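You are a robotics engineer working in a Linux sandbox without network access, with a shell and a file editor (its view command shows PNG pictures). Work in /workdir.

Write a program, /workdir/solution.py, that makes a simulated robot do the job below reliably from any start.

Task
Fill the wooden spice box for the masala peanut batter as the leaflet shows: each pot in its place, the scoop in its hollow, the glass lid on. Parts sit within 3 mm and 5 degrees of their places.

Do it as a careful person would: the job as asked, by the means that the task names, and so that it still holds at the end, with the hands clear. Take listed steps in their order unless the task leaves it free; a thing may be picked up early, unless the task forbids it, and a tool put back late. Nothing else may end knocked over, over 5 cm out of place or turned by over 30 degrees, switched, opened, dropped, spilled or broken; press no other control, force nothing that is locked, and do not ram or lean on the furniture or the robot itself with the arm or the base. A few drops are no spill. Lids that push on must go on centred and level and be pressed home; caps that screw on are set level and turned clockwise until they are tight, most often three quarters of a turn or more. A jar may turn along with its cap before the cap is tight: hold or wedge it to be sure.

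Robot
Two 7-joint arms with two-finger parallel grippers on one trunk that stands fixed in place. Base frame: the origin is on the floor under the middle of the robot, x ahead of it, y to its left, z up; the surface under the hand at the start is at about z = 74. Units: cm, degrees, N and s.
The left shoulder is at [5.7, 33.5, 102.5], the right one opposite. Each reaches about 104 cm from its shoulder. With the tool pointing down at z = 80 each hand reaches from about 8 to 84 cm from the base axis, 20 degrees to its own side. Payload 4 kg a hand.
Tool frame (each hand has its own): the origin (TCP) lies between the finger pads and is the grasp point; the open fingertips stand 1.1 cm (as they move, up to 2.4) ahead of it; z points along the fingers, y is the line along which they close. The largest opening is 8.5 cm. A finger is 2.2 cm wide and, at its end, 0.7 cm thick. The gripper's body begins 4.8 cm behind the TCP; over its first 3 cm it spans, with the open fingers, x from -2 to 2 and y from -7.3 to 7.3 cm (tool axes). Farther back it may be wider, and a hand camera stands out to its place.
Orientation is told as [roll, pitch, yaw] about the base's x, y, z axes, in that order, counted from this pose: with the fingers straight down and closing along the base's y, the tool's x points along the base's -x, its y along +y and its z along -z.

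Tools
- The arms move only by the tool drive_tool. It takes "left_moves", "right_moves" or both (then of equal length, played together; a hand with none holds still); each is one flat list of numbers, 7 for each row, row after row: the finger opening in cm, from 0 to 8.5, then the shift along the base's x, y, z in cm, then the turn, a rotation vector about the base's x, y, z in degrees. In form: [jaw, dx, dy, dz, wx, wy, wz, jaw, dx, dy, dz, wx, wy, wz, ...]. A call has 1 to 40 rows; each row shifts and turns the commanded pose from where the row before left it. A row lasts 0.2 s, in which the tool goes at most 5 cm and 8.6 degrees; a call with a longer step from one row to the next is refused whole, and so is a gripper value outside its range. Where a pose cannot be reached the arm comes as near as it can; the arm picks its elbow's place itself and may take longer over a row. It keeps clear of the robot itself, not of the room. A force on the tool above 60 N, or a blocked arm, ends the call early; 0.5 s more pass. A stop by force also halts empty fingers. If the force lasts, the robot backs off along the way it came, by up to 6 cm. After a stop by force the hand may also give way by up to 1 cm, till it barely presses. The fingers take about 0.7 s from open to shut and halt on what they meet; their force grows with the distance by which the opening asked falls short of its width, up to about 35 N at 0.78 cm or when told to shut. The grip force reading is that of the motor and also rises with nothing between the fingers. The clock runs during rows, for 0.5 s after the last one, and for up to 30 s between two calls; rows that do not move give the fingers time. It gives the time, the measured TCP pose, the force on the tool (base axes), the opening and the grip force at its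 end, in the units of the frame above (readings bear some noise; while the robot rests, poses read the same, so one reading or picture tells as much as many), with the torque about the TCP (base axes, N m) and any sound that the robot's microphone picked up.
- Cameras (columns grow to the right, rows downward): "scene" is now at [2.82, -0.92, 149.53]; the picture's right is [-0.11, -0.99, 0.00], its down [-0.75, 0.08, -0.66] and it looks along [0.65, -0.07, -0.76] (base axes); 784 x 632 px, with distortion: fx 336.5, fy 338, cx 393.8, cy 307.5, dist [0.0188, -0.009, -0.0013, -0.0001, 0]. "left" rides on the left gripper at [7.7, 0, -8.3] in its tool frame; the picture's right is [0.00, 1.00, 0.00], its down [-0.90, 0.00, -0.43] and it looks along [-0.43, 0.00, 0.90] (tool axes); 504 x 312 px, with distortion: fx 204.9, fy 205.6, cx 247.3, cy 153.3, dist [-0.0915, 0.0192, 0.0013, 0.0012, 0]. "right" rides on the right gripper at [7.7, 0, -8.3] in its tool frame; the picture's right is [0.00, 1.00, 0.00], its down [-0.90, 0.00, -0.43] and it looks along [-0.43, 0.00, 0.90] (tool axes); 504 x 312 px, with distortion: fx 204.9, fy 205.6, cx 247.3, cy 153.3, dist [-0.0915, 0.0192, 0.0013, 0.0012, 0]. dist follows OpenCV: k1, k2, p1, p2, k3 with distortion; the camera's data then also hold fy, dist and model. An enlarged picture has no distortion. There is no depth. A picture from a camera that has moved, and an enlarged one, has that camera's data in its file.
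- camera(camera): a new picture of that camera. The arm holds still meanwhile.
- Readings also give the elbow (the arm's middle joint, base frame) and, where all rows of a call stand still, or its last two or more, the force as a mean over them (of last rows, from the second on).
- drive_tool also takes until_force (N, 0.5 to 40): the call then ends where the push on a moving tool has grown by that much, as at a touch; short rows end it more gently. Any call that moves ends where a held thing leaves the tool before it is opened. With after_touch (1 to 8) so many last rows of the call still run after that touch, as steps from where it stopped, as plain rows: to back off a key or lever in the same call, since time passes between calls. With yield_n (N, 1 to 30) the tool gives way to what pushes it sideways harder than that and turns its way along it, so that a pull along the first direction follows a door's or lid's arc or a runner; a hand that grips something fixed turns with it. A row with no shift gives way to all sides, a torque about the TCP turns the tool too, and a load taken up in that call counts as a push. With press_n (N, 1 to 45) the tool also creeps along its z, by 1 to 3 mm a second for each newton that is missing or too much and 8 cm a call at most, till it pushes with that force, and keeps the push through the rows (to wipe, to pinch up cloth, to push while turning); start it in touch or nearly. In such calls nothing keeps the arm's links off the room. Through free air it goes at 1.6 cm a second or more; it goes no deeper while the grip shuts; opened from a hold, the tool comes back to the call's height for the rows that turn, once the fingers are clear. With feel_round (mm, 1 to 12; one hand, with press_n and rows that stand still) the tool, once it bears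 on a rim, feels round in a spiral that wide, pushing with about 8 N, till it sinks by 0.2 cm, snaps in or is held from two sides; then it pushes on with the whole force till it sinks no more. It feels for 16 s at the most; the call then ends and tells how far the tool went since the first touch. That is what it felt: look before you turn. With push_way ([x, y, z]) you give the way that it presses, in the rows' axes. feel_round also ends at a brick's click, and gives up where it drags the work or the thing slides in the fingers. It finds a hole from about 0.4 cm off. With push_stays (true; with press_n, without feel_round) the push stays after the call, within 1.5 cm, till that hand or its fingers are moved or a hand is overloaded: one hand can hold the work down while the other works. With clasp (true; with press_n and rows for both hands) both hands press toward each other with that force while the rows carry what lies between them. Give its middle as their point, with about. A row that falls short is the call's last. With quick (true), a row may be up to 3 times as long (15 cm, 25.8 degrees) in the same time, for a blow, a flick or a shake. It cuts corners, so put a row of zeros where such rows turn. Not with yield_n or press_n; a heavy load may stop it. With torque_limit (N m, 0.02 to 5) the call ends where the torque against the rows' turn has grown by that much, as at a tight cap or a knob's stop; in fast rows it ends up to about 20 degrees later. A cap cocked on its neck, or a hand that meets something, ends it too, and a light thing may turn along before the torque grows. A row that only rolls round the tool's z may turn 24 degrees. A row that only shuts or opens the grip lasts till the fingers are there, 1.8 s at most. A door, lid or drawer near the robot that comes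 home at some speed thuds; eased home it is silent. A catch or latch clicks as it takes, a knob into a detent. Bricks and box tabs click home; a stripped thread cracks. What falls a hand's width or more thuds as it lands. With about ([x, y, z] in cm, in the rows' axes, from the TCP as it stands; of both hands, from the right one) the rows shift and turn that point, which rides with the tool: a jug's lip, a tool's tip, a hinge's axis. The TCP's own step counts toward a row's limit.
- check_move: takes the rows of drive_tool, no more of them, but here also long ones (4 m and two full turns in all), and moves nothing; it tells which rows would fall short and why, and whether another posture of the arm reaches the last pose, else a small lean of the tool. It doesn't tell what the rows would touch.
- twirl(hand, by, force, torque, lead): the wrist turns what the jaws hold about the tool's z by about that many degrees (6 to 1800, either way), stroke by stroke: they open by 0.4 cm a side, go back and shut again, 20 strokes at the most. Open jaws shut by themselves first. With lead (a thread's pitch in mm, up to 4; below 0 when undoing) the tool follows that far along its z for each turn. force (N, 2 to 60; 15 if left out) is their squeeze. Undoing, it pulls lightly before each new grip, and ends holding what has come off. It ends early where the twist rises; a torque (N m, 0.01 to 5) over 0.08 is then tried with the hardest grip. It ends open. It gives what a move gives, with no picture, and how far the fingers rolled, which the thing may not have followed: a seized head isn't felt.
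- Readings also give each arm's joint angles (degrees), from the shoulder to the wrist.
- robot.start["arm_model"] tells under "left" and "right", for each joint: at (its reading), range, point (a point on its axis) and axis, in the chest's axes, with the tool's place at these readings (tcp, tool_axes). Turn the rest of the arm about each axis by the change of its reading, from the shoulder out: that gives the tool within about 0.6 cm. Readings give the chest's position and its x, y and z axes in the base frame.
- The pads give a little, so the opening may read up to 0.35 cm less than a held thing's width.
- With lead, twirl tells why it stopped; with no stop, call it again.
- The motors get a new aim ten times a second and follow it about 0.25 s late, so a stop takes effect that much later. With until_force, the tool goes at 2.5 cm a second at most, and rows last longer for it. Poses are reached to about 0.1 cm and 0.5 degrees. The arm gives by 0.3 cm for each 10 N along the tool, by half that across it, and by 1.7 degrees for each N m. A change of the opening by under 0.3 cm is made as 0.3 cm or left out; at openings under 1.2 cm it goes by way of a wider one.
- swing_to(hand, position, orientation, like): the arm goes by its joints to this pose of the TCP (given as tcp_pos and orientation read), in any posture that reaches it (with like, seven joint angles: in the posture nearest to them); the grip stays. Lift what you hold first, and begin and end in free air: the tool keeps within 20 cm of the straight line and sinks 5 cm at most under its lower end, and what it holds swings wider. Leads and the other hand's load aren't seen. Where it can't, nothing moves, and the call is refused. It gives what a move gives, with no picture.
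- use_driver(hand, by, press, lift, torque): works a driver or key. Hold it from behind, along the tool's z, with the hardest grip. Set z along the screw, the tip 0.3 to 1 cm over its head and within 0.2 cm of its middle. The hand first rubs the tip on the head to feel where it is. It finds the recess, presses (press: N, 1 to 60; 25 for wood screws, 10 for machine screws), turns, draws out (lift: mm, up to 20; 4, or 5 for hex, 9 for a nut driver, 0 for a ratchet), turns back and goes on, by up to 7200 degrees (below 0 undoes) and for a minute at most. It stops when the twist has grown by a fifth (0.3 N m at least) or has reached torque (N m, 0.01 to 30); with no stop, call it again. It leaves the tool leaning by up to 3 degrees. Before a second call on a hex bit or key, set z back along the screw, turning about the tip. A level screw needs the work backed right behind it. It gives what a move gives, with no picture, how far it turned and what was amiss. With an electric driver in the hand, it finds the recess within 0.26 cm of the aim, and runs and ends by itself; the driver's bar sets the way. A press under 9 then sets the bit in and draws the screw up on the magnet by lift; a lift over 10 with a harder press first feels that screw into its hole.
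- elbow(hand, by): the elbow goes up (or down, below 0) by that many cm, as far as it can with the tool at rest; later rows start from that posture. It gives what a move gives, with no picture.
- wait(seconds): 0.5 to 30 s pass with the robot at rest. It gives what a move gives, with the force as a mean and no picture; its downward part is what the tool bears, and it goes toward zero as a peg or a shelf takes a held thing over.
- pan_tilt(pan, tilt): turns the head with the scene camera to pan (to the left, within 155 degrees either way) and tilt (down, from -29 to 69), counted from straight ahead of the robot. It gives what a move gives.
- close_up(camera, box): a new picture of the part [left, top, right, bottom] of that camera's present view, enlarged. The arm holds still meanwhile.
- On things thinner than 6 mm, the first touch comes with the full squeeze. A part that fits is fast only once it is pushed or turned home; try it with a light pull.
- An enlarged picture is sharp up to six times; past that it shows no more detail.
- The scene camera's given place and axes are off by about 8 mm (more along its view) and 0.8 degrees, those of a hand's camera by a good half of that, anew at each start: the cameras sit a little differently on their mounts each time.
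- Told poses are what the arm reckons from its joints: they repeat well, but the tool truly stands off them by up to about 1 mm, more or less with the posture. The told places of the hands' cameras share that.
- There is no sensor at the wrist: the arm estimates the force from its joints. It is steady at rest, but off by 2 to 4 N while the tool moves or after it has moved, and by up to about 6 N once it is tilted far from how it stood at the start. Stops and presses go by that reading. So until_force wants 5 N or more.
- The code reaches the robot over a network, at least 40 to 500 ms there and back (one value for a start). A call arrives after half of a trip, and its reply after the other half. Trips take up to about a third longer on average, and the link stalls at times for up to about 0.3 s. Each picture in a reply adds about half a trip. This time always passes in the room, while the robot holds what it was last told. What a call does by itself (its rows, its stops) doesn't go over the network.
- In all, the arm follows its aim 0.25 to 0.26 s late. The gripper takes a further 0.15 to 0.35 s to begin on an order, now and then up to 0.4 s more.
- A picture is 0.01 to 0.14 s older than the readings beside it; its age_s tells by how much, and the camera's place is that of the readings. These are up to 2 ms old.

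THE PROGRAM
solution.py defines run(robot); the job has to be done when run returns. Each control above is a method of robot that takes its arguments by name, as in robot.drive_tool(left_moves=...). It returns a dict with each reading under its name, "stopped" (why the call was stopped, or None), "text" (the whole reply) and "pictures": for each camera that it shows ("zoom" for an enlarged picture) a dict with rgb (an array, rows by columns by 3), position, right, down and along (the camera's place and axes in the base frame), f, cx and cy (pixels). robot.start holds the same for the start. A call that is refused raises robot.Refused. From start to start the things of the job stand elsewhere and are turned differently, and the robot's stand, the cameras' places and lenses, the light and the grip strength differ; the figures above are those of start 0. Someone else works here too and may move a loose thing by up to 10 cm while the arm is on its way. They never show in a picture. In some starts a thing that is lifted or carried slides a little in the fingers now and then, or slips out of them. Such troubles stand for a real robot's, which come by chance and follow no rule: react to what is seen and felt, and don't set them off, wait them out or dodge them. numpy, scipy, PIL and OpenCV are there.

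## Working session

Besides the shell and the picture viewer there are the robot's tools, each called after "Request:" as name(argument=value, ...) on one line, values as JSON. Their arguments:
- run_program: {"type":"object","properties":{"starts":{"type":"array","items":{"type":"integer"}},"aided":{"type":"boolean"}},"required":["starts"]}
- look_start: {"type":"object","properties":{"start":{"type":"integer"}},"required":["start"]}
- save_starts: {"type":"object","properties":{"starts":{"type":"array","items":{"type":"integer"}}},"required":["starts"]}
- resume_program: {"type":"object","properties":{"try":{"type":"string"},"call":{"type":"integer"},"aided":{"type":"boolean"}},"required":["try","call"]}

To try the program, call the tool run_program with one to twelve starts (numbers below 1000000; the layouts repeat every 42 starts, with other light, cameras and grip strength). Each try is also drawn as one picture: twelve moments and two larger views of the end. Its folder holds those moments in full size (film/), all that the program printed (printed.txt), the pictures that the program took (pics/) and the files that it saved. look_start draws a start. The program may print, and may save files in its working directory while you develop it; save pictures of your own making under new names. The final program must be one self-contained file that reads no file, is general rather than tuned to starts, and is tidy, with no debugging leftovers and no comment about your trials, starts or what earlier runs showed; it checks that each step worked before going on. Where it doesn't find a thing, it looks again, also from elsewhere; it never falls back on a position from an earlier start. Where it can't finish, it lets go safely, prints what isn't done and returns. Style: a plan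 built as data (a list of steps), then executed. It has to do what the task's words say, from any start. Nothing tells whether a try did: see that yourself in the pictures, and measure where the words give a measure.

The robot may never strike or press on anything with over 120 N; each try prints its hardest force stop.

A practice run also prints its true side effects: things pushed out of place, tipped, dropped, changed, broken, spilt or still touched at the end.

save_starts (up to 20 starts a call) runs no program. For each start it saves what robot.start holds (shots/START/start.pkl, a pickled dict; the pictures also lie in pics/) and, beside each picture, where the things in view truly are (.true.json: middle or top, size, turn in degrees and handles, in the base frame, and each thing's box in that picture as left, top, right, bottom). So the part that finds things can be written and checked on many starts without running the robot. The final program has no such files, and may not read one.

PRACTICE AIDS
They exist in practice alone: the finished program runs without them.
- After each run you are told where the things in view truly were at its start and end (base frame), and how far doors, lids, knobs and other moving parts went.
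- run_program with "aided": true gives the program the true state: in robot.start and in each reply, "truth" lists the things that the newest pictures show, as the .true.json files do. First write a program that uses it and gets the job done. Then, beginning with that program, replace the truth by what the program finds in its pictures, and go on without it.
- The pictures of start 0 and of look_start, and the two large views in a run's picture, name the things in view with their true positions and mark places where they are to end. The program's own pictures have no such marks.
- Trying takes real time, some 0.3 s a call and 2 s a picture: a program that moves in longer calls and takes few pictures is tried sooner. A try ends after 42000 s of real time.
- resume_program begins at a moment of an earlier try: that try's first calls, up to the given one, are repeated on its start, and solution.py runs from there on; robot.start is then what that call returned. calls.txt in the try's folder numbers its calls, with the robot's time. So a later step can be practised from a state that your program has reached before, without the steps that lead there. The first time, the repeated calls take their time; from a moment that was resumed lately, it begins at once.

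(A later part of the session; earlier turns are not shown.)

View /tmp/v.png

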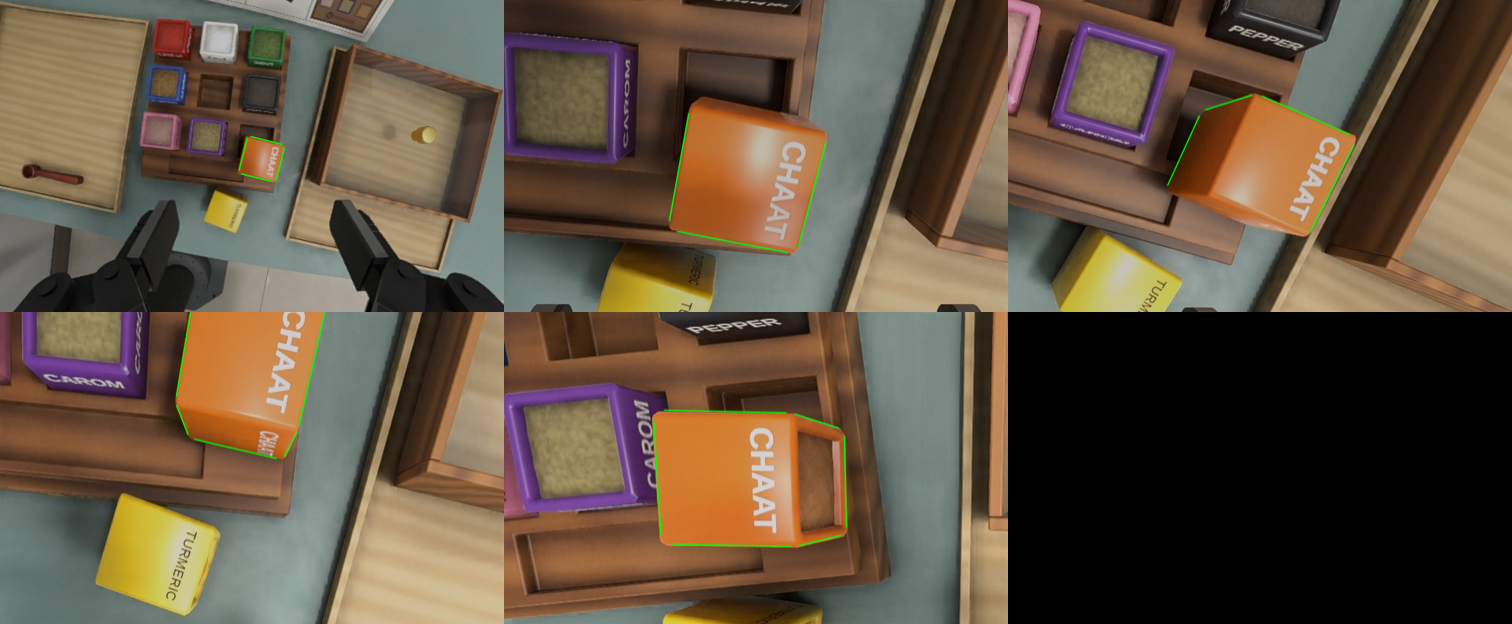

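```bash
cd /workdir/dev && wc -l src/*.py && cat build.sh && cat src/10_head.py src/20_geom.py
```

```text
   52 src/10_head.py
  168 src/20_geom.py
   55 src/25_colour.py
   68 src/30_view.py
  148 src/40_models.py
  114 src/45_fit.py
  129 src/50_find.py
   87 src/55_fallen.py
  207 src/60_arm.py
  114 src/70_grasp.py
  497 src/80_job.py
 1639 total
#!/bin/bash
cd /workdir/dev
if [ "$1" = final ]; then cat src/*.py > ../solution.py; else cat src/*.py tail.py $1 > ../solution.py; fi
python -c "import ast;ast.parse(open('/workdir/solution.py').read())" && wc -l ../solution.py
"""Fill the spice box as its leaflet shows: nine pots row by row, the scoop, the lid.

The scene camera finds the things roughly. The hand cameras, calibrated on the box, then
measure each part before it is taken, in the hand before it is set down, and in its place.
Units are cm, degrees and N; a pose is a 4 x 4 matrix in the robot's base frame.
"""
import itertools
from collections import namedtuple
from copy import copy
from functools import partial

import cv2
import numpy as np
from scipy.ndimage import gaussian_filter1d, maximum_filter1d
from scipy.optimize import least_squares
from scipy.spatial.transform import Rotation

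# ---------------------------------------------------------------- the plan

# stage is the leaflet's step; a cell is (row, column) with 1 = far or left, -1 = near or right.
Step = namedtuple("Step", "stage kind name cell")
PLAN = [
    Step(2, "pot", "red", (1, 1)),
    Step(2, "pot", "white", (1, 0)),
    Step(2, "pot", "green", (1, -1)),
    Step(3, "pot", "blue", (0, 1)),
    Step(3, "pot", "yellow", (0, 0)),
    Step(3, "pot", "black", (0, -1)),
    Step(4, "pot", "pink", (-1, 1)),
    Step(4, "pot", "purple", (-1, 0)),
    Step(4, "pot", "orange", (-1, -1)),
    Step(5, "scoop", "scoop", None),
    Step(6, "lid", "lid", None),
]

# ---------------------------------------------------------------- the parts' sizes

# Every part's frame has its origin in the middle of its underside, with z up.
TABLE_Z = 74.0
TRAY_FLOOR = 0.8
# Box: x points from the scoop's hollow to the far row.
BOX_HALF, BOX_TOP = (12.3, 10.5), 3.2
BLOCK_HALF, LEDGE = (11.6, 9.8), 2.0
CELL_MIDDLE, CELL_PITCH, CELL_HALF, CELL_FLOOR = 1.8, 6.8, 2.5, 0.6
HOLLOW_MIDDLE, HOLLOW_HALF, HOLLOW_FLOOR = -9.6, (1.43, 5.63), 2.6
POT_HALF, POT_HEIGHT, POT_ROUND = 2.4, 5.0, 0.2
SPICE_HALF, SPICE_HEIGHT = 1.925, 4.5
# Scoop: x points from the bowl to the handle's end.
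SCOOP_HALF, SCOOP_HEIGHT, BOWL_AT, BOWL_RADIUS = 5.25, 1.58, -4.02, 1.23
# Lid: x runs along its long side, as on the box.
LID_RIM, LID_WALL, KNOB_TOP, KNOB_RADIUS = 4.3, 0.55, 6.5, 1.2

# ---------------------------------------------------------------- geometry

Block = namedtuple("Block", "pose half")
CORNERS = np.array(list(itertools.product((-1.0, 1.0), repeat=3)))
FINGERS_DOWN = np.diag([1.0, -1.0, -1.0])


def frame(origin=(0, 0, 0), axes=np.eye(3)):
    pose = np.eye(4)
    pose[:3, :3], pose[:3, 3] = axes, origin
    return pose


def upright(x=0.0, y=0.0, z=0.0, yaw=0.0):
    return frame((x, y, z), Rotation.from_euler("z", yaw, degrees=True).as_matrix())


def nudge(six):
    """The small motion that a shift and a rotation vector describe."""
    return frame(six[:3], Rotation.from_rotvec(six[3:], degrees=True).as_matrix())


def apply(pose, points):
    return np.asarray(points, float) @ pose[:3, :3].T + pose[:3, 3]


def inverse(pose):
    return np.linalg.inv(pose)


def raised(pose, by):
    return upright(z=by) @ pose


def backed(tool, by):
    return tool @ frame((0, 0, -by))


def yaw_of(pose):
    return np.degrees(np.arctan2(pose[1, 0], pose[0, 0]))


def lean_of(pose):
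    return np.degrees(np.arccos(np.clip(pose[2, 2], -1, 1)))


def turn_between(one, other):
    return np.degrees(Rotation.from_matrix(one[:3, :3].T @ other[:3, :3]).magnitude())


def levelled(pose):
    return upright(*pose[:3, 3], yaw_of(pose))


def wrap(angle, period=360.0):
    return (angle + period / 2) % period - period / 2


def unit(vectors):
    return vectors / (np.linalg.norm(vectors, axis=-1, keepdims=True) + 1e-12)


def apart(one, other):
    return np.linalg.norm(one[:3, 3] - other[:3, 3])


def grid(xs, ys, step, z):
    """Points on a level rectangle, as rows by columns by 3."""
    x, y = np.meshgrid(np.arange(xs[0], xs[1] + step / 2, step), np.arange(ys[0], ys[1] + step / 2, step))
    return np.stack([x, y, np.full(x.shape, z)], -1)


def tool_axes(heading, tilt, roll=0.0):
    """Fingers down and leaning by tilt toward heading, with the camera on that side."""
    return Rotation.from_euler("ZYX", [heading, -tilt, roll], degrees=True).as_matrix() @ FINGERS_DOWN


def tool_angles(pose):
    heading, pitch, roll = Rotation.from_matrix(pose[:3, :3] @ FINGERS_DOWN).as_euler("ZYX", degrees=True)
    return np.array([heading, -pitch, roll])


def block(pose, low, high):
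    low, high = np.array(low, float), np.array(high, float)
    return Block(pose @ frame((low + high) / 2), np.abs(high - low) / 2)


def hidden(eye, points, blocks, margin=0.0):
    """Which points the blocks hide from the eye."""
    covered = np.zeros(len(points), bool)
    for pose, half in blocks:
        start = (eye - pose[:3, 3]) @ pose[:3, :3]
        way = (points - eye) @ pose[:3, :3]
        way = np.where(np.abs(way) < 1e-9, 1e-9, way)
        one, other = (-half - margin - start) / way, (half + margin - start) / way
        enter, leave = np.minimum(one, other).max(1), np.maximum(one, other).min(1)
        covered |= (enter < leave) & (enter < 1) & (leave > 0)
    return covered


def gap(points, blocks):
    """The least distance from the points to the blocks; below zero inside one."""
    least = 99.0
    for pose, half in blocks:
        out = np.abs((points - pose[:3, 3]) @ pose[:3, :3]) - half
        least = min(least, (np.linalg.norm(np.maximum(out, 0), axis=1) + np.minimum(out.max(1), 0)).min())
    return least


def fingertip(jaw):
    """How far the fingertips stand ahead of the TCP: their linkage swings on an arc."""
    return np.sqrt(5.75 ** 2 - (jaw / 2 - 0.55) ** 2) - 3.3


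def gripper_blocks(tool, jaw):
    tip, side = fingertip(jaw), jaw / 2
    blocks = [block(tool, (-4, -4.5, -16), (4, 4.5, -6.6))]
    for s in (-1, 1):
        blocks += [block(tool, (-1.1, s * side, tip - 3.75), (1.1, s * (side + 0.75), tip)),
                   block(tool, (-0.8, s * side, tip - 4.2), (0.8, s * (side + 1.4), tip - 1.5)),
                   block(tool, (-1.6, s * side, -6), (1.6, s * (side + 3.05), tip - 4.1)),
                   block(tool, (-2, 0, -7.8), (2, s * max(side + 3.05, 6.5), -6))]
    return blocks


def hand_blocks(jaw):
    """The gripper with its inner links and its camera, in the tool frame."""
    tool, side = np.eye(4), jaw / 2
    return gripper_blocks(tool, jaw) + [block(tool, (-2, -side - 1, -6), (2, side + 1, fingertip(jaw) - 5.2)),
                                        block(tool, (4, -5, -12), (10.5, 5, -7.3))]


def hand_points(jaw):
    lattice = np.array(list(itertools.product((-1, -0.5, 0, 0.5, 1), (-1, 0, 1), (-1, -0.5, 0, 0.5, 1))))
    return np.vstack([apply(pose, lattice * half) for pose, half in hand_blocks(jaw)])


def part_blocks(name, pose):
    if name == "box":
        return [block(pose, (-x, -y, 0), (x, y, top)) for (x, y), top in ((BOX_HALF, LEDGE), (BLOCK_HALF, BOX_TOP))]
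    if name == "scoop":
        return [block(pose, (-SCOOP_HALF, -BOWL_RADIUS, 0), (BOWL_AT + BOWL_RADIUS, BOWL_RADIUS, SCOOP_HEIGHT)),
                block(pose, (BOWL_AT, -0.7, 0), (SCOOP_HALF, 0.7, SCOOP_HEIGHT))]
    if name == "lid":
        x, y = BOX_HALF
        return [block(pose, (-KNOB_RADIUS, -KNOB_RADIUS, LID_RIM), (KNOB_RADIUS, KNOB_RADIUS, KNOB_TOP))] + [
            wall for s in (-1, 1) for wall in (block(pose, (s * x, -y, 0), (s * (x - LID_WALL), y, LID_RIM)),
                                               block(pose, (-x, s * y, 0), (x, s * (y - LID_WALL), LID_RIM)))]
    return [block(pose, (-POT_HALF, -POT_HALF, 0), (POT_HALF, POT_HALF, POT_HEIGHT))]


def corners_of(blocks):
    return np.vstack([apply(pose, CORNERS * half) for pose, half in blocks])


def blocks_of(parts, *but):
    return [one for name, pose in parts.items() if name not in but for one in part_blocks(name, pose)]


def seat(step):
    """Where a step's part belongs, in the box's frame."""
    if step.kind == "pot":
        return upright(CELL_MIDDLE + step.cell[0] * CELL_PITCH, step.cell[1] * CELL_PITCH, CELL_FLOOR)
    if step.kind == "scoop":
        return upright(HOLLOW_MIDDLE, 0, HOLLOW_FLOOR, -90)
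    return upright(z=LEDGE)
```

```bash
cd /workdir/dev && cat src/60_arm.py src/70_grasp.py
```

```text
# ---------------------------------------------------------------- the arms and the head

CAMERA_AT, CAMERA_ALONG = np.array([7.7, 0, -8.3]), np.array([-0.43, 0, 0.903])
TOOL_AT_ZERO = np.diag([-1.0, 1.0, -1.0])
ELBOW_UP = [-30, 10, 0, 100, 0, 65, 0]
TRAVEL_Z = 87.0
REST = {"left": (36, 46, 104), "right": (42, -54, 104)}
HAND_CORNERS = corners_of(hand_blocks(8.5))


class Trouble(Exception):
    """A part of a step did not work."""


def enlarged(robot, camera, pixels, size):
    """A close-up that holds the given pixels."""
    low, high = pixels.min(0), pixels.max(0)
    half = size / 2 * np.clip(((high - low) / size).max(), 0.15, 1.0)
    middle = np.clip((low + high) / 2, half, size - half)
    box = np.concatenate([middle - half, middle + half]).round().astype(int).tolist()
    return robot.close_up(camera=camera, box=box)["pictures"]["zoom"]


class Head:
    """The scene camera."""

    def __init__(self, robot):
        self.robot, self.mount = robot, np.eye(4)
        self.gain = white_balance(robot.start["pictures"]["scene"])
        self.lens = View(robot.start["pictures"]["scene"], gain=self.gain)

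    def table_end(self):
        """How far the table reaches to the left, where it meets the wall."""
        spots = grid((55, 90), (50, 100), 0.5, TABLE_Z)
        pixels = self.lens.project(spots)
        on_table = (self.lens.sample(pixels, self.lens.tone("table")) > 0.5) & self.lens.inside(pixels)
        return spots[on_table.sum(1) > 8, 0, 1].max(initial=62)

    def shift(self, by):
        """From now on, place everything that is seen that much farther."""
        self.mount = inverse(self.lens.told) @ frame(by) @ self.lens.told @ self.mount

    def sweep(self):
        """Close-ups of the table, each with the stretch of y that it shows well."""
        strips = []
        for y in range(-56, 57, 28):
            pixels = self.lens.project(CORNERS * (21, 27, 3) + (67, y, TABLE_Z + 3))
            view = View(enlarged(self.robot, "scene", pixels, self.lens.size), self.mount, self.gain)
            strips.append((view, (y - 16 if y > -56 else TABLE_Y[0], y + 16 if y < 56 else TABLE_Y[1])))
        return strips


class Arm:
    """One arm. pose is what it last read, aim what it was last commanded as far as that is known."""

    def __init__(self, robot, side, wall):
        self.robot, self.side, self.wall, self.reading = robot, side, wall, robot.start
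        self.sign = 1 if side == "left" else -1
        model = robot.start["arm_model"][side]
        chest = frame(robot.start["chest position"], np.array(robot.start["chest axes"]).T)
        shoulder, elbow, wrist = (np.array(model["point"][i]) for i in (1, 3, 5))
        self.shoulder = apply(chest, shoulder)
        self.links = [np.linalg.norm(v) for v in (elbow - shoulder, wrist - elbow, model["tcp"] - wrist)]
        self.rest = frame(REST[side], tool_axes(25 * self.sign, 5))
        self.lens = View(robot.start["pictures"][side])
        self.gain = white_balance(robot.start["pictures"][side])
        self.camera = inverse(self.pose) @ self.lens.told
        self.mount = np.eye(4)
        self.aim, self.jaw = self.pose, 8.5

    @property
    def pose(self):
        turn = Rotation.from_euler("xyz", self.reading[self.side + "_orientation"], degrees=True)
        return frame(self.reading[self.side + "_tcp_pos"], turn.as_matrix() @ TOOL_AT_ZERO)

    @property
    def width(self):
        return self.reading[self.side + "_gripper_width"]

    def grips(self, width):
        """Whether the fingers are shut on something that wide."""
        return -0.4 < self.width - width < 0.55 and self.width > self.jaw + 0.4

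    def strain(self, pose):
        """How awkward a pose is with the elbow up: 0 is easy, 1 or more is out of bounds."""
        upper, fore, hand = self.links
        wrist = pose[:3, 3] - hand * pose[:3, 2]
        span, leftmost = wrist - self.shoulder, max(wrist[1] + 7, pose[1, 3] + (HAND_CORNERS @ pose[1, :3]).max())
        length = np.linalg.norm(span)
        if not 30 < length < upper + fore - 0.5 or leftmost > self.wall:
            return 9.0
        line, level = span / length, unit(np.cross((0, 0, 1), span))
        foot = (upper ** 2 - fore ** 2 + length ** 2) / (2 * length)
        forearm = unit(span - foot * line - np.sqrt(upper ** 2 - foot ** 2) * np.cross(line, level))
        hinge = unit(np.cross(forearm, pose[:3, 2]))
        bend, twist, spin = np.degrees(np.arccos(np.clip(
            [forearm @ pose[:3, 2], hinge @ level, -hinge @ pose[:3, 1]], -1, 1)))
        return max(0.0, 1 - (upper + fore - 1.5 - length) / 5, 1 - (bend - 14) / 20, 1 - (110 - bend) / 20,
                   1 - (115 - twist) / 45, 1 - (155 - spin) / 50)

    def bearing(self, point):
        way = point - self.shoulder
        return np.degrees(np.arctan2(way[1], way[0]))

    def state_of(self, pose):
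        """Place and angles, with the heading counted so that the wrist never turns through its stop."""
        angles, ahead = tool_angles(pose), self.bearing(pose[:3, 3])
        angles[0] = ahead + wrap(angles[0] - ahead)
        return np.concatenate([pose[:3, 3], angles])

    def path(self, poses, stride, turn, start=None, eased=True):
        """Poses a row apart that lead through the given ones."""
        path, state = [], self.state_of(self.aim if start is None else start)
        for goal in map(self.state_of, poses):
            change = goal - state
            rows = max(np.linalg.norm(change[:3]) / stride, np.linalg.norm(change[3:]) / turn, 0.01)
            rates = np.ones(int(np.ceil(rows)))
            if eased and rows > 1:
                rates = np.concatenate([[0.4], rates, [0.4]])
            for share in np.cumsum(rates) / rates.sum():
                between = state + share * change
                path.append(frame(between[:3], tool_axes(*between[3:])))
            state = goal
        return path

    def moves(self, path):
        rows = [[self.jaw, *(b[:3, 3] - a[:3, 3]),
                 *Rotation.from_matrix(b[:3, :3] @ a[:3, :3].T).as_rotvec(degrees=True)]
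                for a, b in zip([self.aim] + path, path)]
        return {self.side + "_moves": [round(float(number), 5) for row in rows for number in row]}

    def drive(self, path, **options):
        """Follow the path a row for each pose; returns why that was stopped, or None."""
        for first in range(0, len(path), 40):
            part = path[first:first + 40]
            self.reading = self.robot.drive_tool(**self.moves(part), **options)
            if self.reading["stopped"]:
                self.aim = self.pose
                return self.reading["stopped"]
            left = inverse(part[-1]) @ self.pose
            six = np.concatenate([left[:3, 3], Rotation.from_matrix(left[:3, :3]).as_rotvec(degrees=True)])
            # Small leftovers are mostly the joints' play, which differs from move to move.
            small = np.linalg.norm(six[:3]) < 0.35 and np.linalg.norm(six[3:]) < 1.3
            self.aim = part[-1] @ nudge(six * (0.3 if small else 1))
        return None

    def move(self, *poses, stride=4.0):
        """Go through free air."""
        stopped = self.drive(self.path(poses, stride, 7.0) + [poses[-1]])
        if stopped or apart(self.pose, poses[-1]) > 0.8:
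            raise Trouble(f"the {self.side} arm did not get where it was sent ({stopped})")

    def feel(self, pose, stride=0.45):
        """Go on to the pose until something is touched; says whether it was."""
        return bool(self.drive(self.path([pose], stride, 3.0, eased=False), until_force=8.0))

    def set_jaw(self, jaw):
        self.jaw = float(np.clip(jaw, 0, 8.5))
        self.drive([self.aim] * 3)

    def rise(self, to=TRAVEL_Z):
        if self.pose[2, 3] < to - 0.5:
            top = raised(self.aim, to - self.aim[2, 3])
            self.drive(self.path([top], 2.0, 7.0) + [top])

    def can_follow(self, poses):
        reply = self.robot.check_move(**self.moves(self.path(poses, 60.0, 45.0, eased=False)))
        return "fall short" not in reply["text"]

    def go_to_rest(self):
        """Get out of the way of the other arm and of the scene camera."""
        if apart(self.pose, self.rest) < 1:
            return
        self.rise()
        if self.pose[2, 3] < 95:
            way = self.pose[:2, 3] - self.shoulder[:2]
            nearer = self.shoulder[:2] + unit(way) * min(np.linalg.norm(way), 54)
            self.drive(self.path([frame((*nearer, 97), tool_axes(self.bearing(self.pose[:3, 3]), 10))], 4.0, 7.0))
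        turn = Rotation.from_matrix(self.rest[:3, :3] @ TOOL_AT_ZERO).as_euler("xyz", degrees=True)
        try:
            self.reading = self.robot.swing_to(hand=self.side, position=self.rest[:3, 3].tolist(),
                                               orientation=turn.tolist(), like=ELBOW_UP)
            self.aim = self.pose
        except self.robot.Refused:
            self.drive(self.path([self.rest], 4.0, 7.0))

    def viewpoint(self, target, distance, turn=0.0, tilt=25.0):
        """An easy pose from which the camera sees the target from about that far and that side, and its cost."""
        ahead, options = self.bearing(target), []
        for less, lean, back in itertools.product((1, 0.8, 0.6), range(10, 46, 5), range(-4, 15, 2)):
            axes = tool_axes(ahead + turn * less, lean)
            seen = np.minimum(target - back * upright(yaw=ahead)[:3, 0], (np.inf, self.wall - 13, np.inf))
            pose = frame(seen - axes @ (CAMERA_AT + distance * CAMERA_ALONG), axes)
            cost = 2 * self.strain(pose) ** 2 + 2 * (1 - less) + abs(lean - tilt) / 30 + abs(back - 3) / 12
            options.append((cost, pose))
        return min(options, key=lambda option: option[0])

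    def look(self, around=None):
        """A picture from the hand camera, enlarged on the given points if there are any."""
        if around is None:
            picture = self.robot.camera(camera=self.side)["pictures"][self.side]
        else:
            pixels = self.lens.project(around, self.pose @ self.camera @ self.mount)
            picture = enlarged(self.robot, self.side, pixels, self.lens.size)
        return View(picture, self.mount, self.gain, gripper_blocks(self.pose, self.width))


# ---------------------------------------------------------------- choosing a grasp

# width: what the fingers close on; jaws: openings to come in with, the best first;
# turns: the turns about z that leave the part as it was; hover: how far over its grasp the hand looks;
# room: the least that the fingers need beside them; depth: how deep it goes into its place;
# slides: the ways it may have slid in the fingers, in the tool frame; play: how far it may be off those.
Kind = namedtuple("Kind", "width jaws turns hover room depth slides play")
SLIDES = [nudge((x, 0, z + 1, 0, pitch, 0)) @ frame((0, 0, -1)) for x, z, pitch in (
    (0, 0, 0), (0.6, 0, 0), (-0.6, 0, 0), (0, 0.7, 0), (0, 0, 12), (0, 0, -12), (0, 0, 26), (0, 0, -26))]
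KINDS = {
    "pot": Kind(2 * POT_HALF, (7.2, 6.6, 6.1, 5.6), (0, 90, 180, 270), 7.0, 0.1, BOX_TOP - CELL_FLOOR,
                SLIDES, (0.3, 0.2, 0.3, 0.2, 1.5, 0.5)),
    "scoop": Kind(1.15, (3.8, 3.0, 2.2, 1.8), (0,), 8.5, -0.2, BOX_TOP - HOLLOW_FLOOR,
                  SLIDES[:3], (0.3, 0.2, 0.06, 0.4, 0.6, 1.5)),
    "lid": Kind(2 * KNOB_RADIUS, (5.5, 4.0), (0, 180), 7.0, 0.1, BOX_TOP - LEDGE, SLIDES, LOOSE),
}
CARRY_Z = TABLE_Z + 8.3
# Where the hands meet to pass on a part, and how far down the scoop's handle the second one grips it.
MEETING, SECOND_GRIP = (60, -12, 93), 4.0
# How far the fingers may be rolled against the part's sides; askew, they turn it square as they close.
SQUARE, ASKEW = (0,), (-24, -12, 12, 24)
# part is the part's pose once gripped, hold the tool's pose in that frame, turn the part's turn in its place.
Grasp = namedtuple("Grasp", "cost arm name part hold jaw turn")


def holds(kind):
    """The tool poses, in the part's frame, at which it can be held."""
    headings, tilts, lowest, middle = {
        "pot": ((0,), range(0, 51, 5), POT_HEIGHT - 2.05, (0, 0, POT_HEIGHT - 0.8)),
        "scoop": ((0, 180), range(0, 36, 5), 0.7, (-0.4, 0, 1.2)),
        "lid": (range(0, 180, 15), range(5, 36, 5), LID_RIM + 0.3, (0, 0, KNOB_TOP - 0.6)),
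    }[kind]
    for heading, tilt in itertools.product(headings, tilts):
        axes = tool_axes(heading, tilt)
        tip_height = lowest + 1.1 * abs(axes[2, 0])
        to_tip = (tip_height - middle[2]) / axes[2, 2]
        yield frame(middle + (to_tip - fingertip(KINDS[kind].width)) * axes[:, 2], axes)


def carried(part):
    """The part's pose at the height at which it passes over everything else."""
    return raised(part, CARRY_Z - part[2, 3])


def route(kind, hold, part, goal):
    """The tool's poses from over the part to its goal."""
    return [part @ upright(z=KINDS[kind].hover) @ hold, part @ hold, carried(part) @ hold,
            carried(goal) @ hold, goal @ hold]


def best_jaw(kind, tool, others, roll=0):
    """The opening that leaves the most room on both sides of the fingers, and that room."""
    others = [b for b in others if np.linalg.norm(b.pose[:3, 3] - tool[:3, 3]) < 16 + b.half.max()]
    choices = []
    for jaw in KINDS[kind].jaws:
        room = min(gap(apply(tool, hand_points(jaw)), others), (jaw - KINDS[kind].width * (1 + abs(roll) / 100)) / 2)
        choices.append((round(room, 1), jaw))
    return max(choices)


def grasps(arms, name, pose, goal, others, rolls=SQUARE):
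    """The ways in which one arm can take the part from its pose to the goal, the easiest first."""
    kind, found = kind_of(name), []
    floor = block(upright(*pose[:2, 3], corners_of(part_blocks(name, pose))[:, 2].min()), (-20, -20, -9), (20, 20, 0))
    for side, hold, roll in itertools.product(KINDS[kind].turns, holds(kind), rolls):
        pads = hold @ frame((0, 0, fingertip(KINDS[kind].width) - 0.8))
        part, room = pose @ upright(yaw=side) @ pads @ nudge((0, 0, 0, roll, 0, 0)) @ inverse(pads), None
        for arm in arms:
            taking = max(map(arm.strain, route(kind, hold, part, goal)[:3]))
            for turn in KINDS[kind].turns if taking < 1 else ():
                poses = route(kind, hold, part, goal @ upright(yaw=turn))
                putting = max(map(arm.strain, poses[3:]))
                if putting >= 1:
                    continue
                between = max(map(arm.strain, arm.path(poses[3:4], 12, 35, poses[2], eased=False)))
                if room is None:
                    room, jaw = best_jaw(kind, part @ hold, others + [floor] * (roll != 0), roll)
                if between < 1.3 and room >= KINDS[kind].room:
                    swing = abs(arm.state_of(poses[3])[3] - arm.state_of(poses[2])[3])
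                    cost = (taking ** 2 + putting ** 2 + 0.5 * between ** 2 + 2.5 * max(0, 0.9 - room) ** 2
                            + ((tool_angles(hold)[1] - 18) / 40) ** 2 + swing / 900 + abs(roll) / 40)
                    found.append(Grasp(cost, arm, name, part, hold, jaw, turn))
    return sorted(found, key=lambda grasp: grasp.cost)


def meetings(giver, taker, name, part):
    """The ways to pass on a part, given in the giver's tool frame, the easiest first.

    Each is the giver's pose and the hold by which the taker gets the part from its top.
    """
    kind = KINDS[kind_of(name)]
    jaw = kind.width + 1.5
    hand, points = hand_blocks(jaw), hand_points(jaw)
    tops = [upright(SECOND_GRIP * (name == "scoop"), yaw=turn) @ hold
            for turn, hold in itertools.product(kind.turns, holds(kind_of(name))) if tool_angles(hold)[1] < 36]
    tops = [hold for hold in tops if all(
        min(gap(apply(tool, points), hand), gap(apply(inverse(tool), points), hand)) > 0.35
        for tool in (backed(part @ hold, by) for by in (0, 2.5, 5)))]

    def cost(arm, pose):
        from_own_side, from_above, camera_up = pose[1, 2] * arm.sign < -0.3, pose[2, 2] < 0.1, -0.3 < pose[2, 0] < 0.95
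        return max(arm.strain(pose), arm.strain(backed(pose, 10))) if from_own_side and from_above and camera_up else 9

    found = []
    for angles in itertools.product(range(0, 360, 20), range(-15, 61, 15), range(-90, 91, 15)):
        pose = frame(MEETING, tool_axes(*angles))
        giving = cost(giver, pose)
        for hold in tops if giving < 0.8 else ():
            taking = cost(taker, pose @ part @ hold)
            if taking < 0.8:
                found.append((giving ** 2 + taking ** 2 + ((tool_angles(hold)[1] - 18) / 60) ** 2, pose, hold))
    return [way[1:] for way in sorted(found, key=lambda way: way[0])]
```

```bash
cd /workdir/dev && cat src/80_job.py
```

```text
# ---------------------------------------------------------------- knowing where things are

class Table:
    """What is known of the things, and the ways to find out more.

    loose has poses in the base frame and seated poses in the box's. A part that has toppled
    is in lies too; its loose pose is then the one it would have if it stood upright there.
    """

    def __init__(self, robot):
        self.head = Head(robot)
        self.arms = [Arm(robot, side, self.head.table_end()) for side in ("left", "right")]
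        self.loose = {}
        self.seated = {}
        self.lies = {}
        self.mistakes = []

    @property
    def box(self):
        return self.loose["box"]

    def blocks(self, *but):
        """The shapes of all things but the named ones."""
        boxed = self.seated if "box" in self.loose and "box" not in but else {}
        return blocks_of({**self.loose, **{name: self.box @ pose for name, pose in boxed.items()}}, *but)

    def screens(self, name):
        """What may hide a thing from a camera."""
        return self.blocks(name) if name != "lid" else []

    def outline(self, name):
        if name == "box":
            return assembly({"box": np.eye(4), **self.seated})
        return assembly({name: self.lies[name]}) if name in self.lies else outline_of(name)

    def clear_for(self, arm=None):
        """Send the arms to rest, but for the given one."""
        for other in self.arms:
            if other is not arm:
                other.go_to_rest()

    def overview(self):
        self.clear_for()
        return self.head.sweep()

    def spot(self, name, strips):
        """Note the likeliest place of a thing in the pictures."""
        outline, z = self.outline(name), TABLE_Z if name == "box" else LOOSE_Z
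        seen = [sighting([view], name, outline, guess) for view, ys in strips
                for guess in search(view, name, outline, (TABLE_X, ys), z)]
        wrong = [pose for other, pose in self.mistakes if other == name]
        pose = proven(name, [one for one in seen if all(apart(one.pose, place) > 3 for place in wrong)], -0.4)
        if pose is not None:
            self.loose[name] = levelled(pose)

    def find(self, name):
        """Look for a thing that is missing: with the scene camera, then from the hands."""
        self.spot(name, self.overview())
        for arm, y, x in itertools.product(self.arms, (0, 28, 56), (58, 76)):
            if name in self.loose:
                return
            self.clear_for(arm)
            arm.move(arm.viewpoint(np.array([x, y * arm.sign, TABLE_Z]), 32)[1])
            self.spot(name, [(arm.look(), TABLE_Y)])
        if name not in self.loose:
            self.mistakes.clear()
            raise Trouble(f"the {name} is nowhere to be seen")

    def observe(self, view, name):
        """Measure a thing and its neighbours in a hand camera's picture; says whether it was there."""
        pose = locate(view, name, self.outline(name), self.loose[name], 14, self.screens(name))
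        if pose is None:
            return False
        self.update(name, pose)
        for other, near in self.loose.items():
            if other not in (name, "box", "lid") and apart(near, pose) < 14:
                near = locate(view, other, self.outline(other), near, 4, self.screens(other), 0.4)
                if near is not None:
                    self.update(other, near)
        return True

    def update(self, name, pose):
        """Keep a new pose, counted from any side of the part; a toppled part's top still points the same way."""
        if name in self.lies:
            sides = [upright(yaw=turn) for turn in KINDS[kind_of(name)].turns]
            self.lies[name] = min(sides, key=lambda side: turn_between(pose @ side, self.loose[name])) @ self.lies[name]
        self.loose[name] = pose

    def examine(self, name):
        """Measure a part from several sides with a hand camera, and forget the place if it isn't there."""
        last, views = self.loose[name], []
        middle = np.array([*last[:2, 3], TABLE_Z + 4])
        arm = min(self.arms, key=lambda one: one.viewpoint(middle, 30)[0])
        self.clear_for(arm)
        arm.jaw = 8.5
        arm.move(arm.viewpoint(middle, 30)[1])
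        first = arm.look()
        pose = locate_roughly(first, name, last, self.screens(name))
        if pose is not None:
            middle = np.array([*pose[:2, 3], TABLE_Z + 4])
            distance, half = {"pot": (22, 5.5), "scoop": (22, 7.5), "lid": (30, 30)}[kind_of(name)]
            for back, aside, tilt in ((0, 0, 10), (3, 11, 25), (10, 0, 25), (3, -11, 25)):
                target = apply(upright(*middle, arm.bearing(middle)), (-back, aside, 0))
                arm.move(arm.viewpoint(target, distance, tilt=tilt)[1])
                views.append(arm.look(middle + CORNERS * (half, half, 2)))
            pose = locate_fallen(views, name, pose, first.eye, self.screens(name))
        if pose is None:
            self.mistakes.append((name, self.loose.pop(name)))
            raise Trouble(f"the {name} is not where it seemed to be")
        self.note(name, pose)

    def note(self, name, pose):
        """Keep a part's pose. One that is wedged between two ways of resting counts as in the one easier to take."""
        def cost(lie):
            rest, effort = pose @ inverse(lie), 20
            for rolls, extra in ((SQUARE, 0), (ASKEW, 4)) if lean_of(rest) < 65 else ():
                found = grasps(self.arms, name, rest, upright(60, 0, LOOSE_Z), self.blocks(name), rolls)
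                if found:
                    effort = found[0].cost + extra
                    break
            return effort + lean_of(rest) / 30 + 2 * (lean_of(lie) > 1)

        lie = min(LIES[kind_of(name)], key=cost)
        self.loose[name] = pose @ inverse(lie)
        self.lies.pop(name, None)
        if lean_of(lie) > 1:
            self.lies[name] = lie

    def track_box(self, view, cover):
        """Follow the box in a picture in which the given blocks cover some of it."""
        near, far = (fit([view], self.outline("box"), self.box, (by, by, 0.1, 0.1, 0.1, 3 * by), reaches, cover)
                     for by, reaches in ((0.3, (0.4, 0.25, 0.12)), (2, (1.6, 1.0, 0.6, 0.4, 0.25, 0.12))))
        found = far if far.count > 1.2 * near.count + 3 else near
        if found.support < 0.28:
            del self.loose["box"]
            raise Trouble("the box is not where it was")
        if found.count >= 15:
            self.loose["box"] = levelled(found.pose)

    def calibrate(self, arm):
        """Find how the hand camera sits on its mount from three pictures of the box."""
        self.clear_for(arm)
        views = []
        for turn, tilt in ((-55, 35), (0, 25), (55, 35)):
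            arm.move(arm.viewpoint(apply(self.box, (0, 0, BOX_TOP)), 27, turn, tilt)[1])
            views.append(arm.look())
        fits = [fit(views, box_outline, guess, (3, 3, 0.05, 0.002, 0.002, 20), (0.9, 0.6, 0.4, 0.25, 0.12),
                    mount_freedom=(0.4,) * 6)
                for guess in search(views[1], "box", box_outline, self.box[:2, 3:] + (-15, 15), TABLE_Z)]
        found = max(fits, key=lambda one: one.support, default=None)
        if found is None or found.support < 0.76:
            self.loose.pop("box")
            raise Trouble(f"the {arm.side} camera could not be checked on the box")
        arm.mount, self.loose["box"] = arm.mount @ found.mount, levelled(found.pose)

    def survey(self):
        """Make the three cameras agree on the box, then find the parts."""
        self.find("box")
        middle = (CELL_MIDDLE, 0, BOX_TOP)
        rough = apply(self.box, middle)
        for arm in self.arms:
            self.calibrate(arm)
        error = apply(self.box, middle) - rough
        if np.linalg.norm(error) < 5:
            self.head.shift(error)
        strips = self.overview()
        for step in PLAN:
            self.spot(step.name, strips)

    def free_places(self, radius):
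        """Places on the table or a tray with nothing within the radius, each with its room to spare."""
        views = [view for view, _ in self.overview()]
        taken = self.blocks() + (part_blocks("box", self.loose["lid"]) if "lid" in self.loose else [])
        places = []
        for tone, z, rim in (("table", TABLE_Z, 0.0), ("tray", TABLE_Z + TRAY_FLOOR, 1.2)):
            spots = grid((44, 90), (-60, 60), 0.5, z)
            alike = np.max([view.sample(view.project(spots), view.tone(tone)) * view.inside(view.project(spots))
                            for view in views], 0)
            bare = np.pad(cv2.medianBlur(alike, 3) > 0.3, 1).astype(np.uint8)
            room = cv2.distanceTransform(bare, cv2.DIST_L2, 5)[1:-1, 1:-1] * 0.5 - rim
            for _ in range(10):
                best = np.unravel_index(room.argmax(), room.shape)
                spare = min(room[best], gap(spots[best][None], taken)) - radius
                if spare > 0:
                    places.append((spots[best], spare))
                room[np.linalg.norm(spots - spots[best], axis=2) < 5] = 0
        return places


# ---------------------------------------------------------------- moving the parts

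class Job:
    """Carries out the plan's steps.

    grasp is the grasp under way, failed the tool poses that did not work for this step,
    and stands the places at which a part was taken or could be set down.
    """

    def __init__(self, robot):
        self.table = Table(robot)
        self.troubles = (Trouble, robot.Refused)
        self.grasp = None
        self.failed = []
        self.stands = []

    def options(self, name, goal, rolls=SQUARE):
        """The grasps that lead to the goal; those like one that failed count as harder."""
        table = self.table
        found = grasps(table.arms, name, table.loose[name], goal, table.blocks(name), rolls)
        found = [one._replace(cost=one.cost + 0.5 * sum(
            turn_between(one.part @ one.hold, tool) < 25 for tool in self.failed)) for one in found]
        return sorted(found, key=lambda one: one.cost)

    def reach_for(self, name, goal, rolls=SQUARE):
        """Hover over the part until there is a grasp that suits what the hand's camera shows."""
        kind, looked = kind_of(name), None
        for _ in range(5):
            options = self.options(name, goal, rolls)[:40]
            routes = [route(kind, one.hold, one.part, goal @ upright(yaw=one.turn)) for one in options]
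            at_hand = [one.arm is looked and one.cost < options[0].cost + 0.4 and apart(poses[0], looked.pose) < 4.5
                       and turn_between(poses[0], looked.pose) < 20 for one, poses in zip(options, routes)]
            for ready, grasp, poses in sorted(zip(at_hand, options, routes), key=lambda choice: not choice[0])[:12]:
                self.table.clear_for(grasp.arm)
                if grasp.arm.can_follow(poses):
                    break
            else:
                return None
            grasp.arm.jaw = grasp.jaw
            grasp.arm.move(poses[0])
            if ready:
                return grasp
            looked = grasp.arm
            if not self.table.observe(looked.look(), name):
                self.table.examine(name)
        raise Trouble("no grasp suits it")

    def descend(self):
        """Lower the open fingers round the part."""
        arm, tool = self.grasp.arm, self.grasp.part @ self.grasp.hold
        if arm.feel(tool) and apart(arm.pose, tool) > 0.4:
            self.failed.append(tool)
            raise Trouble("the fingers met something on the way down")

    def take(self, grasp):
        """Go down round the part, see that it is still there, grip it and lift it."""
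        table, arm, name, self.grasp = self.table, grasp.arm, grasp.name, grasp
        self.descend()
        expected = table.loose[name]
        seen = proven(name, [sighting([arm.look()], name, table.outline(name), expected, table.screens(name))])
        if seen is None or apart(seen, expected) > 1.0:
            raise Trouble("it is not between the fingers")
        if apart(seen, expected) > 0.25:
            self.grasp = grasp = grasp._replace(part=seen @ inverse(expected) @ grasp.part)
            self.descend()
        table.update(name, grasp.part)
        width = KINDS[kind_of(name)].width
        arm.set_jaw(width - 1.0)
        if not arm.grips(width):
            self.failed.append(arm.pose)
            raise Trouble("the fingers did not get it")
        self.stands.append((name, levelled(grasp.part)))
        arm.move(carried(grasp.part) @ grasp.hold, stride=2.0)
        self.check_grip()

    def check_grip(self):
        if not self.grasp.arm.grips(KINDS[kind_of(self.grasp.name)].width):
            raise Trouble("it slipped out of the fingers")

    def held_pose(self):
        return self.grasp.arm.pose @ inverse(self.grasp.hold)

    def measure_hold(self, view):
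        """See how the part sits in the fingers now."""
        arm, name, hold, guess = self.grasp.arm, self.grasp.name, self.grasp.hold, self.held_pose()
        kind, outline = kind_of(name), partial(held_outline, name)
        if kind != "lid":
            half = (3.4, 3.4, 2.5) if kind == "pot" else (6.5, 2.5, 1)
            view = arm.look(apply(guess, (CORNERS + (0, 0, 1)) * half))
        fits = [fit([view], outline, arm.pose @ slide @ inverse(hold), np.multiply(KINDS[kind].play, 3),
                    (0.6, 0.4, 0.25, 0.12)) for slide in KINDS[kind].slides]
        rough = max(fits, key=lambda one: one.support + 0.05 * (one is fits[0])).pose
        turned = turn_between(rough, guess) > 6
        start = rough if turned else frame(((rough - guess) @ hold)[:3, 3]) @ guess
        found = fit([view], outline, start, KINDS[kind].play, (0.2, 0.12))
        if found.support < 0.3:
            raise Trouble("it can't be made out in the fingers")
        self.grasp = self.grasp._replace(hold=inverse(found.pose) @ arm.pose)
        if turned:
            raise Trouble("it has turned in the fingers")

    def align(self):
        """Measure the held part and the box with the same camera."""
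        self.check_grip()
        view = self.grasp.arm.look()
        self.measure_hold(view)
        self.table.track_box(view, part_blocks(self.grasp.name, self.held_pose()))

    def insert(self, step):
        """Bring the held part over its place and lower it until it is home; if it catches, try a little aside."""
        arm, depth = self.grasp.arm, KINDS[step.kind].depth
        place = seat(step) @ upright(yaw=self.grasp.turn)
        low, high = depth + 0.7, CARRY_Z - (self.table.box @ place)[2, 3]

        def tool(height, aside=(0, 0)):
            return self.table.box @ place @ upright(*aside, height) @ self.grasp.hold

        def short():
            return arm.pose[2, 3] - tool(0)[2, 3]

        arm.move(tool(high), stride=3.0)
        self.align()
        arm.move(tool(high))
        if arm.feel(tool(low)) and short() > low + 0.5:
            raise Trouble("something is in the way over its place")
        for aside in ((0, 0), (-0.18, 0), (0.18, 0), (0, 0.18), (0, -0.18)):
            self.align()
            arm.move(tool(low, aside))
            for _ in range(3):
                if not arm.feel(tool(-0.6, aside), stride=0.25) or short() < 0.3:
                    break
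            self.check_grip()
            if short() < max(0.5, depth / 3):
                return
            arm.move(raised(arm.aim, low - short()))
        raise Trouble("it does not go home")

    def release(self):
        arm, kind = self.grasp.arm, KINDS[kind_of(self.grasp.name)]
        arm.set_jaw(kind.width + 0.7)
        arm.rise(arm.pose[2, 3] + kind.hover)
        self.grasp = None

    def set_down(self, place):
        """Stand the held part at a free place."""
        arm, hold = self.grasp.arm, self.grasp.hold
        arm.rise((carried(self.held_pose()) @ hold)[2, 3])
        arm.move(carried(place) @ hold, stride=3.0)
        arm.feel(raised(place @ hold, -0.8))
        if self.held_pose()[2, 3] > place[2, 3] + 1.5:
            self.stands = [(name, stand) for name, stand in self.stands if apart(stand, place) > 3]
            raise Trouble("something is in the way where it was to be set down")
        self.table.loose[self.grasp.name] = levelled(self.held_pose())
        self.release()

    def hand_over(self):
        """Pass a toppled part to the other hand, which takes it by its top; says whether there was a way."""
        giver, name, width = self.grasp.arm, self.grasp.name, KINDS[kind_of(self.grasp.name)].width
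        taker = next(arm for arm in self.table.arms if arm is not giver)
        part, high = inverse(self.grasp.hold) @ self.table.lies[name], raised(giver.aim, MEETING[2] - giver.aim[2, 3])
        for pose, hold in meetings(giver, taker, name, part)[:20]:
            tool = pose @ part @ hold
            if giver.can_follow([high, pose, backed(pose, 10)]) and taker.can_follow([backed(tool, 10), tool]):
                break
        else:
            return False
        giver.move(high, pose, stride=3.0)
        taker.jaw = width + 1.5
        taker.move(backed(tool, 10))
        self.check_grip()
        if not taker.feel(tool) or apart(taker.pose, tool) < 0.6:
            taker.set_jaw(width - 1.0)
        empty = giver if taker.grips(width) else taker
        if empty is giver:
            self.grasp = self.grasp._replace(arm=taker, hold=hold)
            del self.table.lies[name]
        empty.set_jaw(width + 1.5)
        empty.move(backed(empty.aim, 10), stride=1.5)
        empty.go_to_rest()
        self.check_grip()
        return empty is giver

    def hindrance(self, step):
        """The step of the nearest loose pot if such pots keep the fingers from the part, or else the step itself."""
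        table, part = self.table, self.table.loose[step.name]
        pots = [other for other in PLAN if other.kind == "pot" and other is not step and other.name in table.loose]
        if self.options(step.name, part) or not grasps(
                table.arms, step.name, part, part, table.blocks(step.name, *(pot.name for pot in pots))):
            return step
        return min(pots, key=lambda pot: apart(table.loose[pot.name], part))

    def stopovers(self, step, places, rolls):
        """The places to which the part can be brought and from which it can go on to its own, the best first."""
        table, others, found = self.table, self.table.blocks(step.name), []
        for place, spare in places:
            onward = grasps(table.arms, step.name, place, table.box @ seat(step), others)
            there = onward and self.options(step.name, place, rolls)
            if there:
                room = best_jaw(step.kind, place @ upright(yaw=there[0].turn) @ there[0].hold, others)[0]
                found.append((there[0].cost + onward[0].cost + 3 * max(0, 1 - min(room, spare)), place))
        return [place for _, place in sorted(found, key=lambda choice: choice[0])]

    def relay(self, step):
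        """Stand a part upright at a free place."""
        radius, yaws = {"pot": (3.9, (0, 45)), "scoop": (5.9, range(0, 360, 45)), "lid": (17, (0,))}[step.kind]
        places = [(upright(*spot, yaw), spare) for spot, spare in self.table.free_places(radius) for yaw in yaws]
        self.stands += [(step.name, place) for place, _ in places]
        for rolls in (SQUARE, ASKEW):
            for place in self.stopovers(step, places, rolls)[:3]:
                grasp = self.reach_for(step.name, place, rolls)
                if grasp:
                    self.take(grasp)
                    passed_on = step.name in self.table.lies and self.hand_over()
                    self.set_down(self.best_stand() if passed_on else place @ upright(yaw=grasp.turn))
                    return
        raise Trouble("neither arm can bring it to its place")

    def is_home(self, step, arm):
        """Look whether the part sits in its place."""
        table, view, name = self.table, arm.look(), step.name
        table.loose[name] = table.box @ seat(step)
        table.track_box(view, part_blocks(name, table.loose[name]))
        place = table.box @ seat(step)
        freedom, shift = {"pot": (LEVEL, 0.7), "scoop": (FLAT, 0.24), "lid": (LOOSE, 0.4)}[step.kind]
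        pose = proven(name, [sighting([view], name, outline_of(name), place, table.screens(name), freedom)], -0.3)
        return pose is not None and apart(pose, place) < shift and turn_between(pose, place) < 4

    def attempt(self, step):
        """Take the part, put it into its place and check it."""
        table = self.table
        if self.grasp:
            name = self.grasp.name
            self.let_go()
            table.examine(name)
        if "box" not in table.loose:
            table.find("box")
        if step.name not in table.loose:
            table.find(step.name)
            table.examine(step.name)
        if step.name in table.lies:
            self.relay(self.hindrance(step))
            table.examine(step.name)
            if step.name in table.lies:
                raise Trouble("it is not upright yet")
        grasp = self.reach_for(step.name, table.box @ seat(step))
        if grasp is None:
            table.examine(step.name)
            if not self.options(step.name, table.box @ seat(step)):
                self.relay(self.hindrance(step))
            grasp = self.reach_for(step.name, table.box @ seat(step))
        if grasp is None:
            raise Trouble("no arm can take it")
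        self.take(grasp)
        self.insert(step)
        self.release()
        grasp.arm.set_jaw(8.5)
        if not self.is_home(step, grasp.arm):
            raise Trouble("it does not look seated")
        del table.loose[step.name]
        table.seated[step.name] = seat(step)

    def best_stand(self):
        """The known stand on which the held part is set down most easily."""
        arm, name, hold = self.grasp.arm, self.grasp.name, self.grasp.hold
        kind, others = KINDS[kind_of(name)], self.table.blocks(name)
        points = np.vstack([corners_of(part_blocks(name, np.eye(4))), apply(hold, hand_points(kind.width + 0.7))])

        def cost(place):
            return (arm.strain(place @ hold) + arm.strain(carried(place) @ hold) + apart(place, arm.pose) / 80
                    + turn_between(place @ hold, arm.pose) / 400 + 5 * max(0, 0.5 - gap(apply(place, points), others)))

        return min((stand @ upright(yaw=turn) for other, stand in self.stands for turn in kind.turns
                    if kind_of(other) == kind_of(name)), key=cost)

    def let_go(self):
        """After a trouble: set down what is still held and get the fingers clear."""
        if self.grasp is None:
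            return
        arm, name = self.grasp.arm, self.grasp.name
        width = KINDS[kind_of(name)].width
        if arm.grips(width):
            self.set_down(self.best_stand())
        else:
            self.table.loose[name] = levelled(self.held_pose()) if arm.jaw < width else self.grasp.part
            arm.set_jaw(max(arm.jaw, min(self.grasp.jaw, width + 0.7)))
            arm.rise()
            self.grasp = None

    def persist(self, label, action, times):
        """Try something until it has worked; says whether it has."""
        self.failed = []
        for _ in range(times):
            try:
                action()
                return True
            except self.troubles as trouble:
                print(f"{label}: {trouble}")
        return False


def run(robot):
    job, left = Job(robot), list(PLAN)
    if job.persist("survey", job.table.survey, 3):
        while left and job.persist(left[0].name, partial(job.attempt, left[0]), 8):
            left.pop(0)
    job.persist("letting go", job.let_go, 3)
    job.persist("drawing back", job.table.clear_for, 3)
    print("Not done: " + ", ".join(step.name for step in left) if left else "The spice box is filled and shut.")
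```

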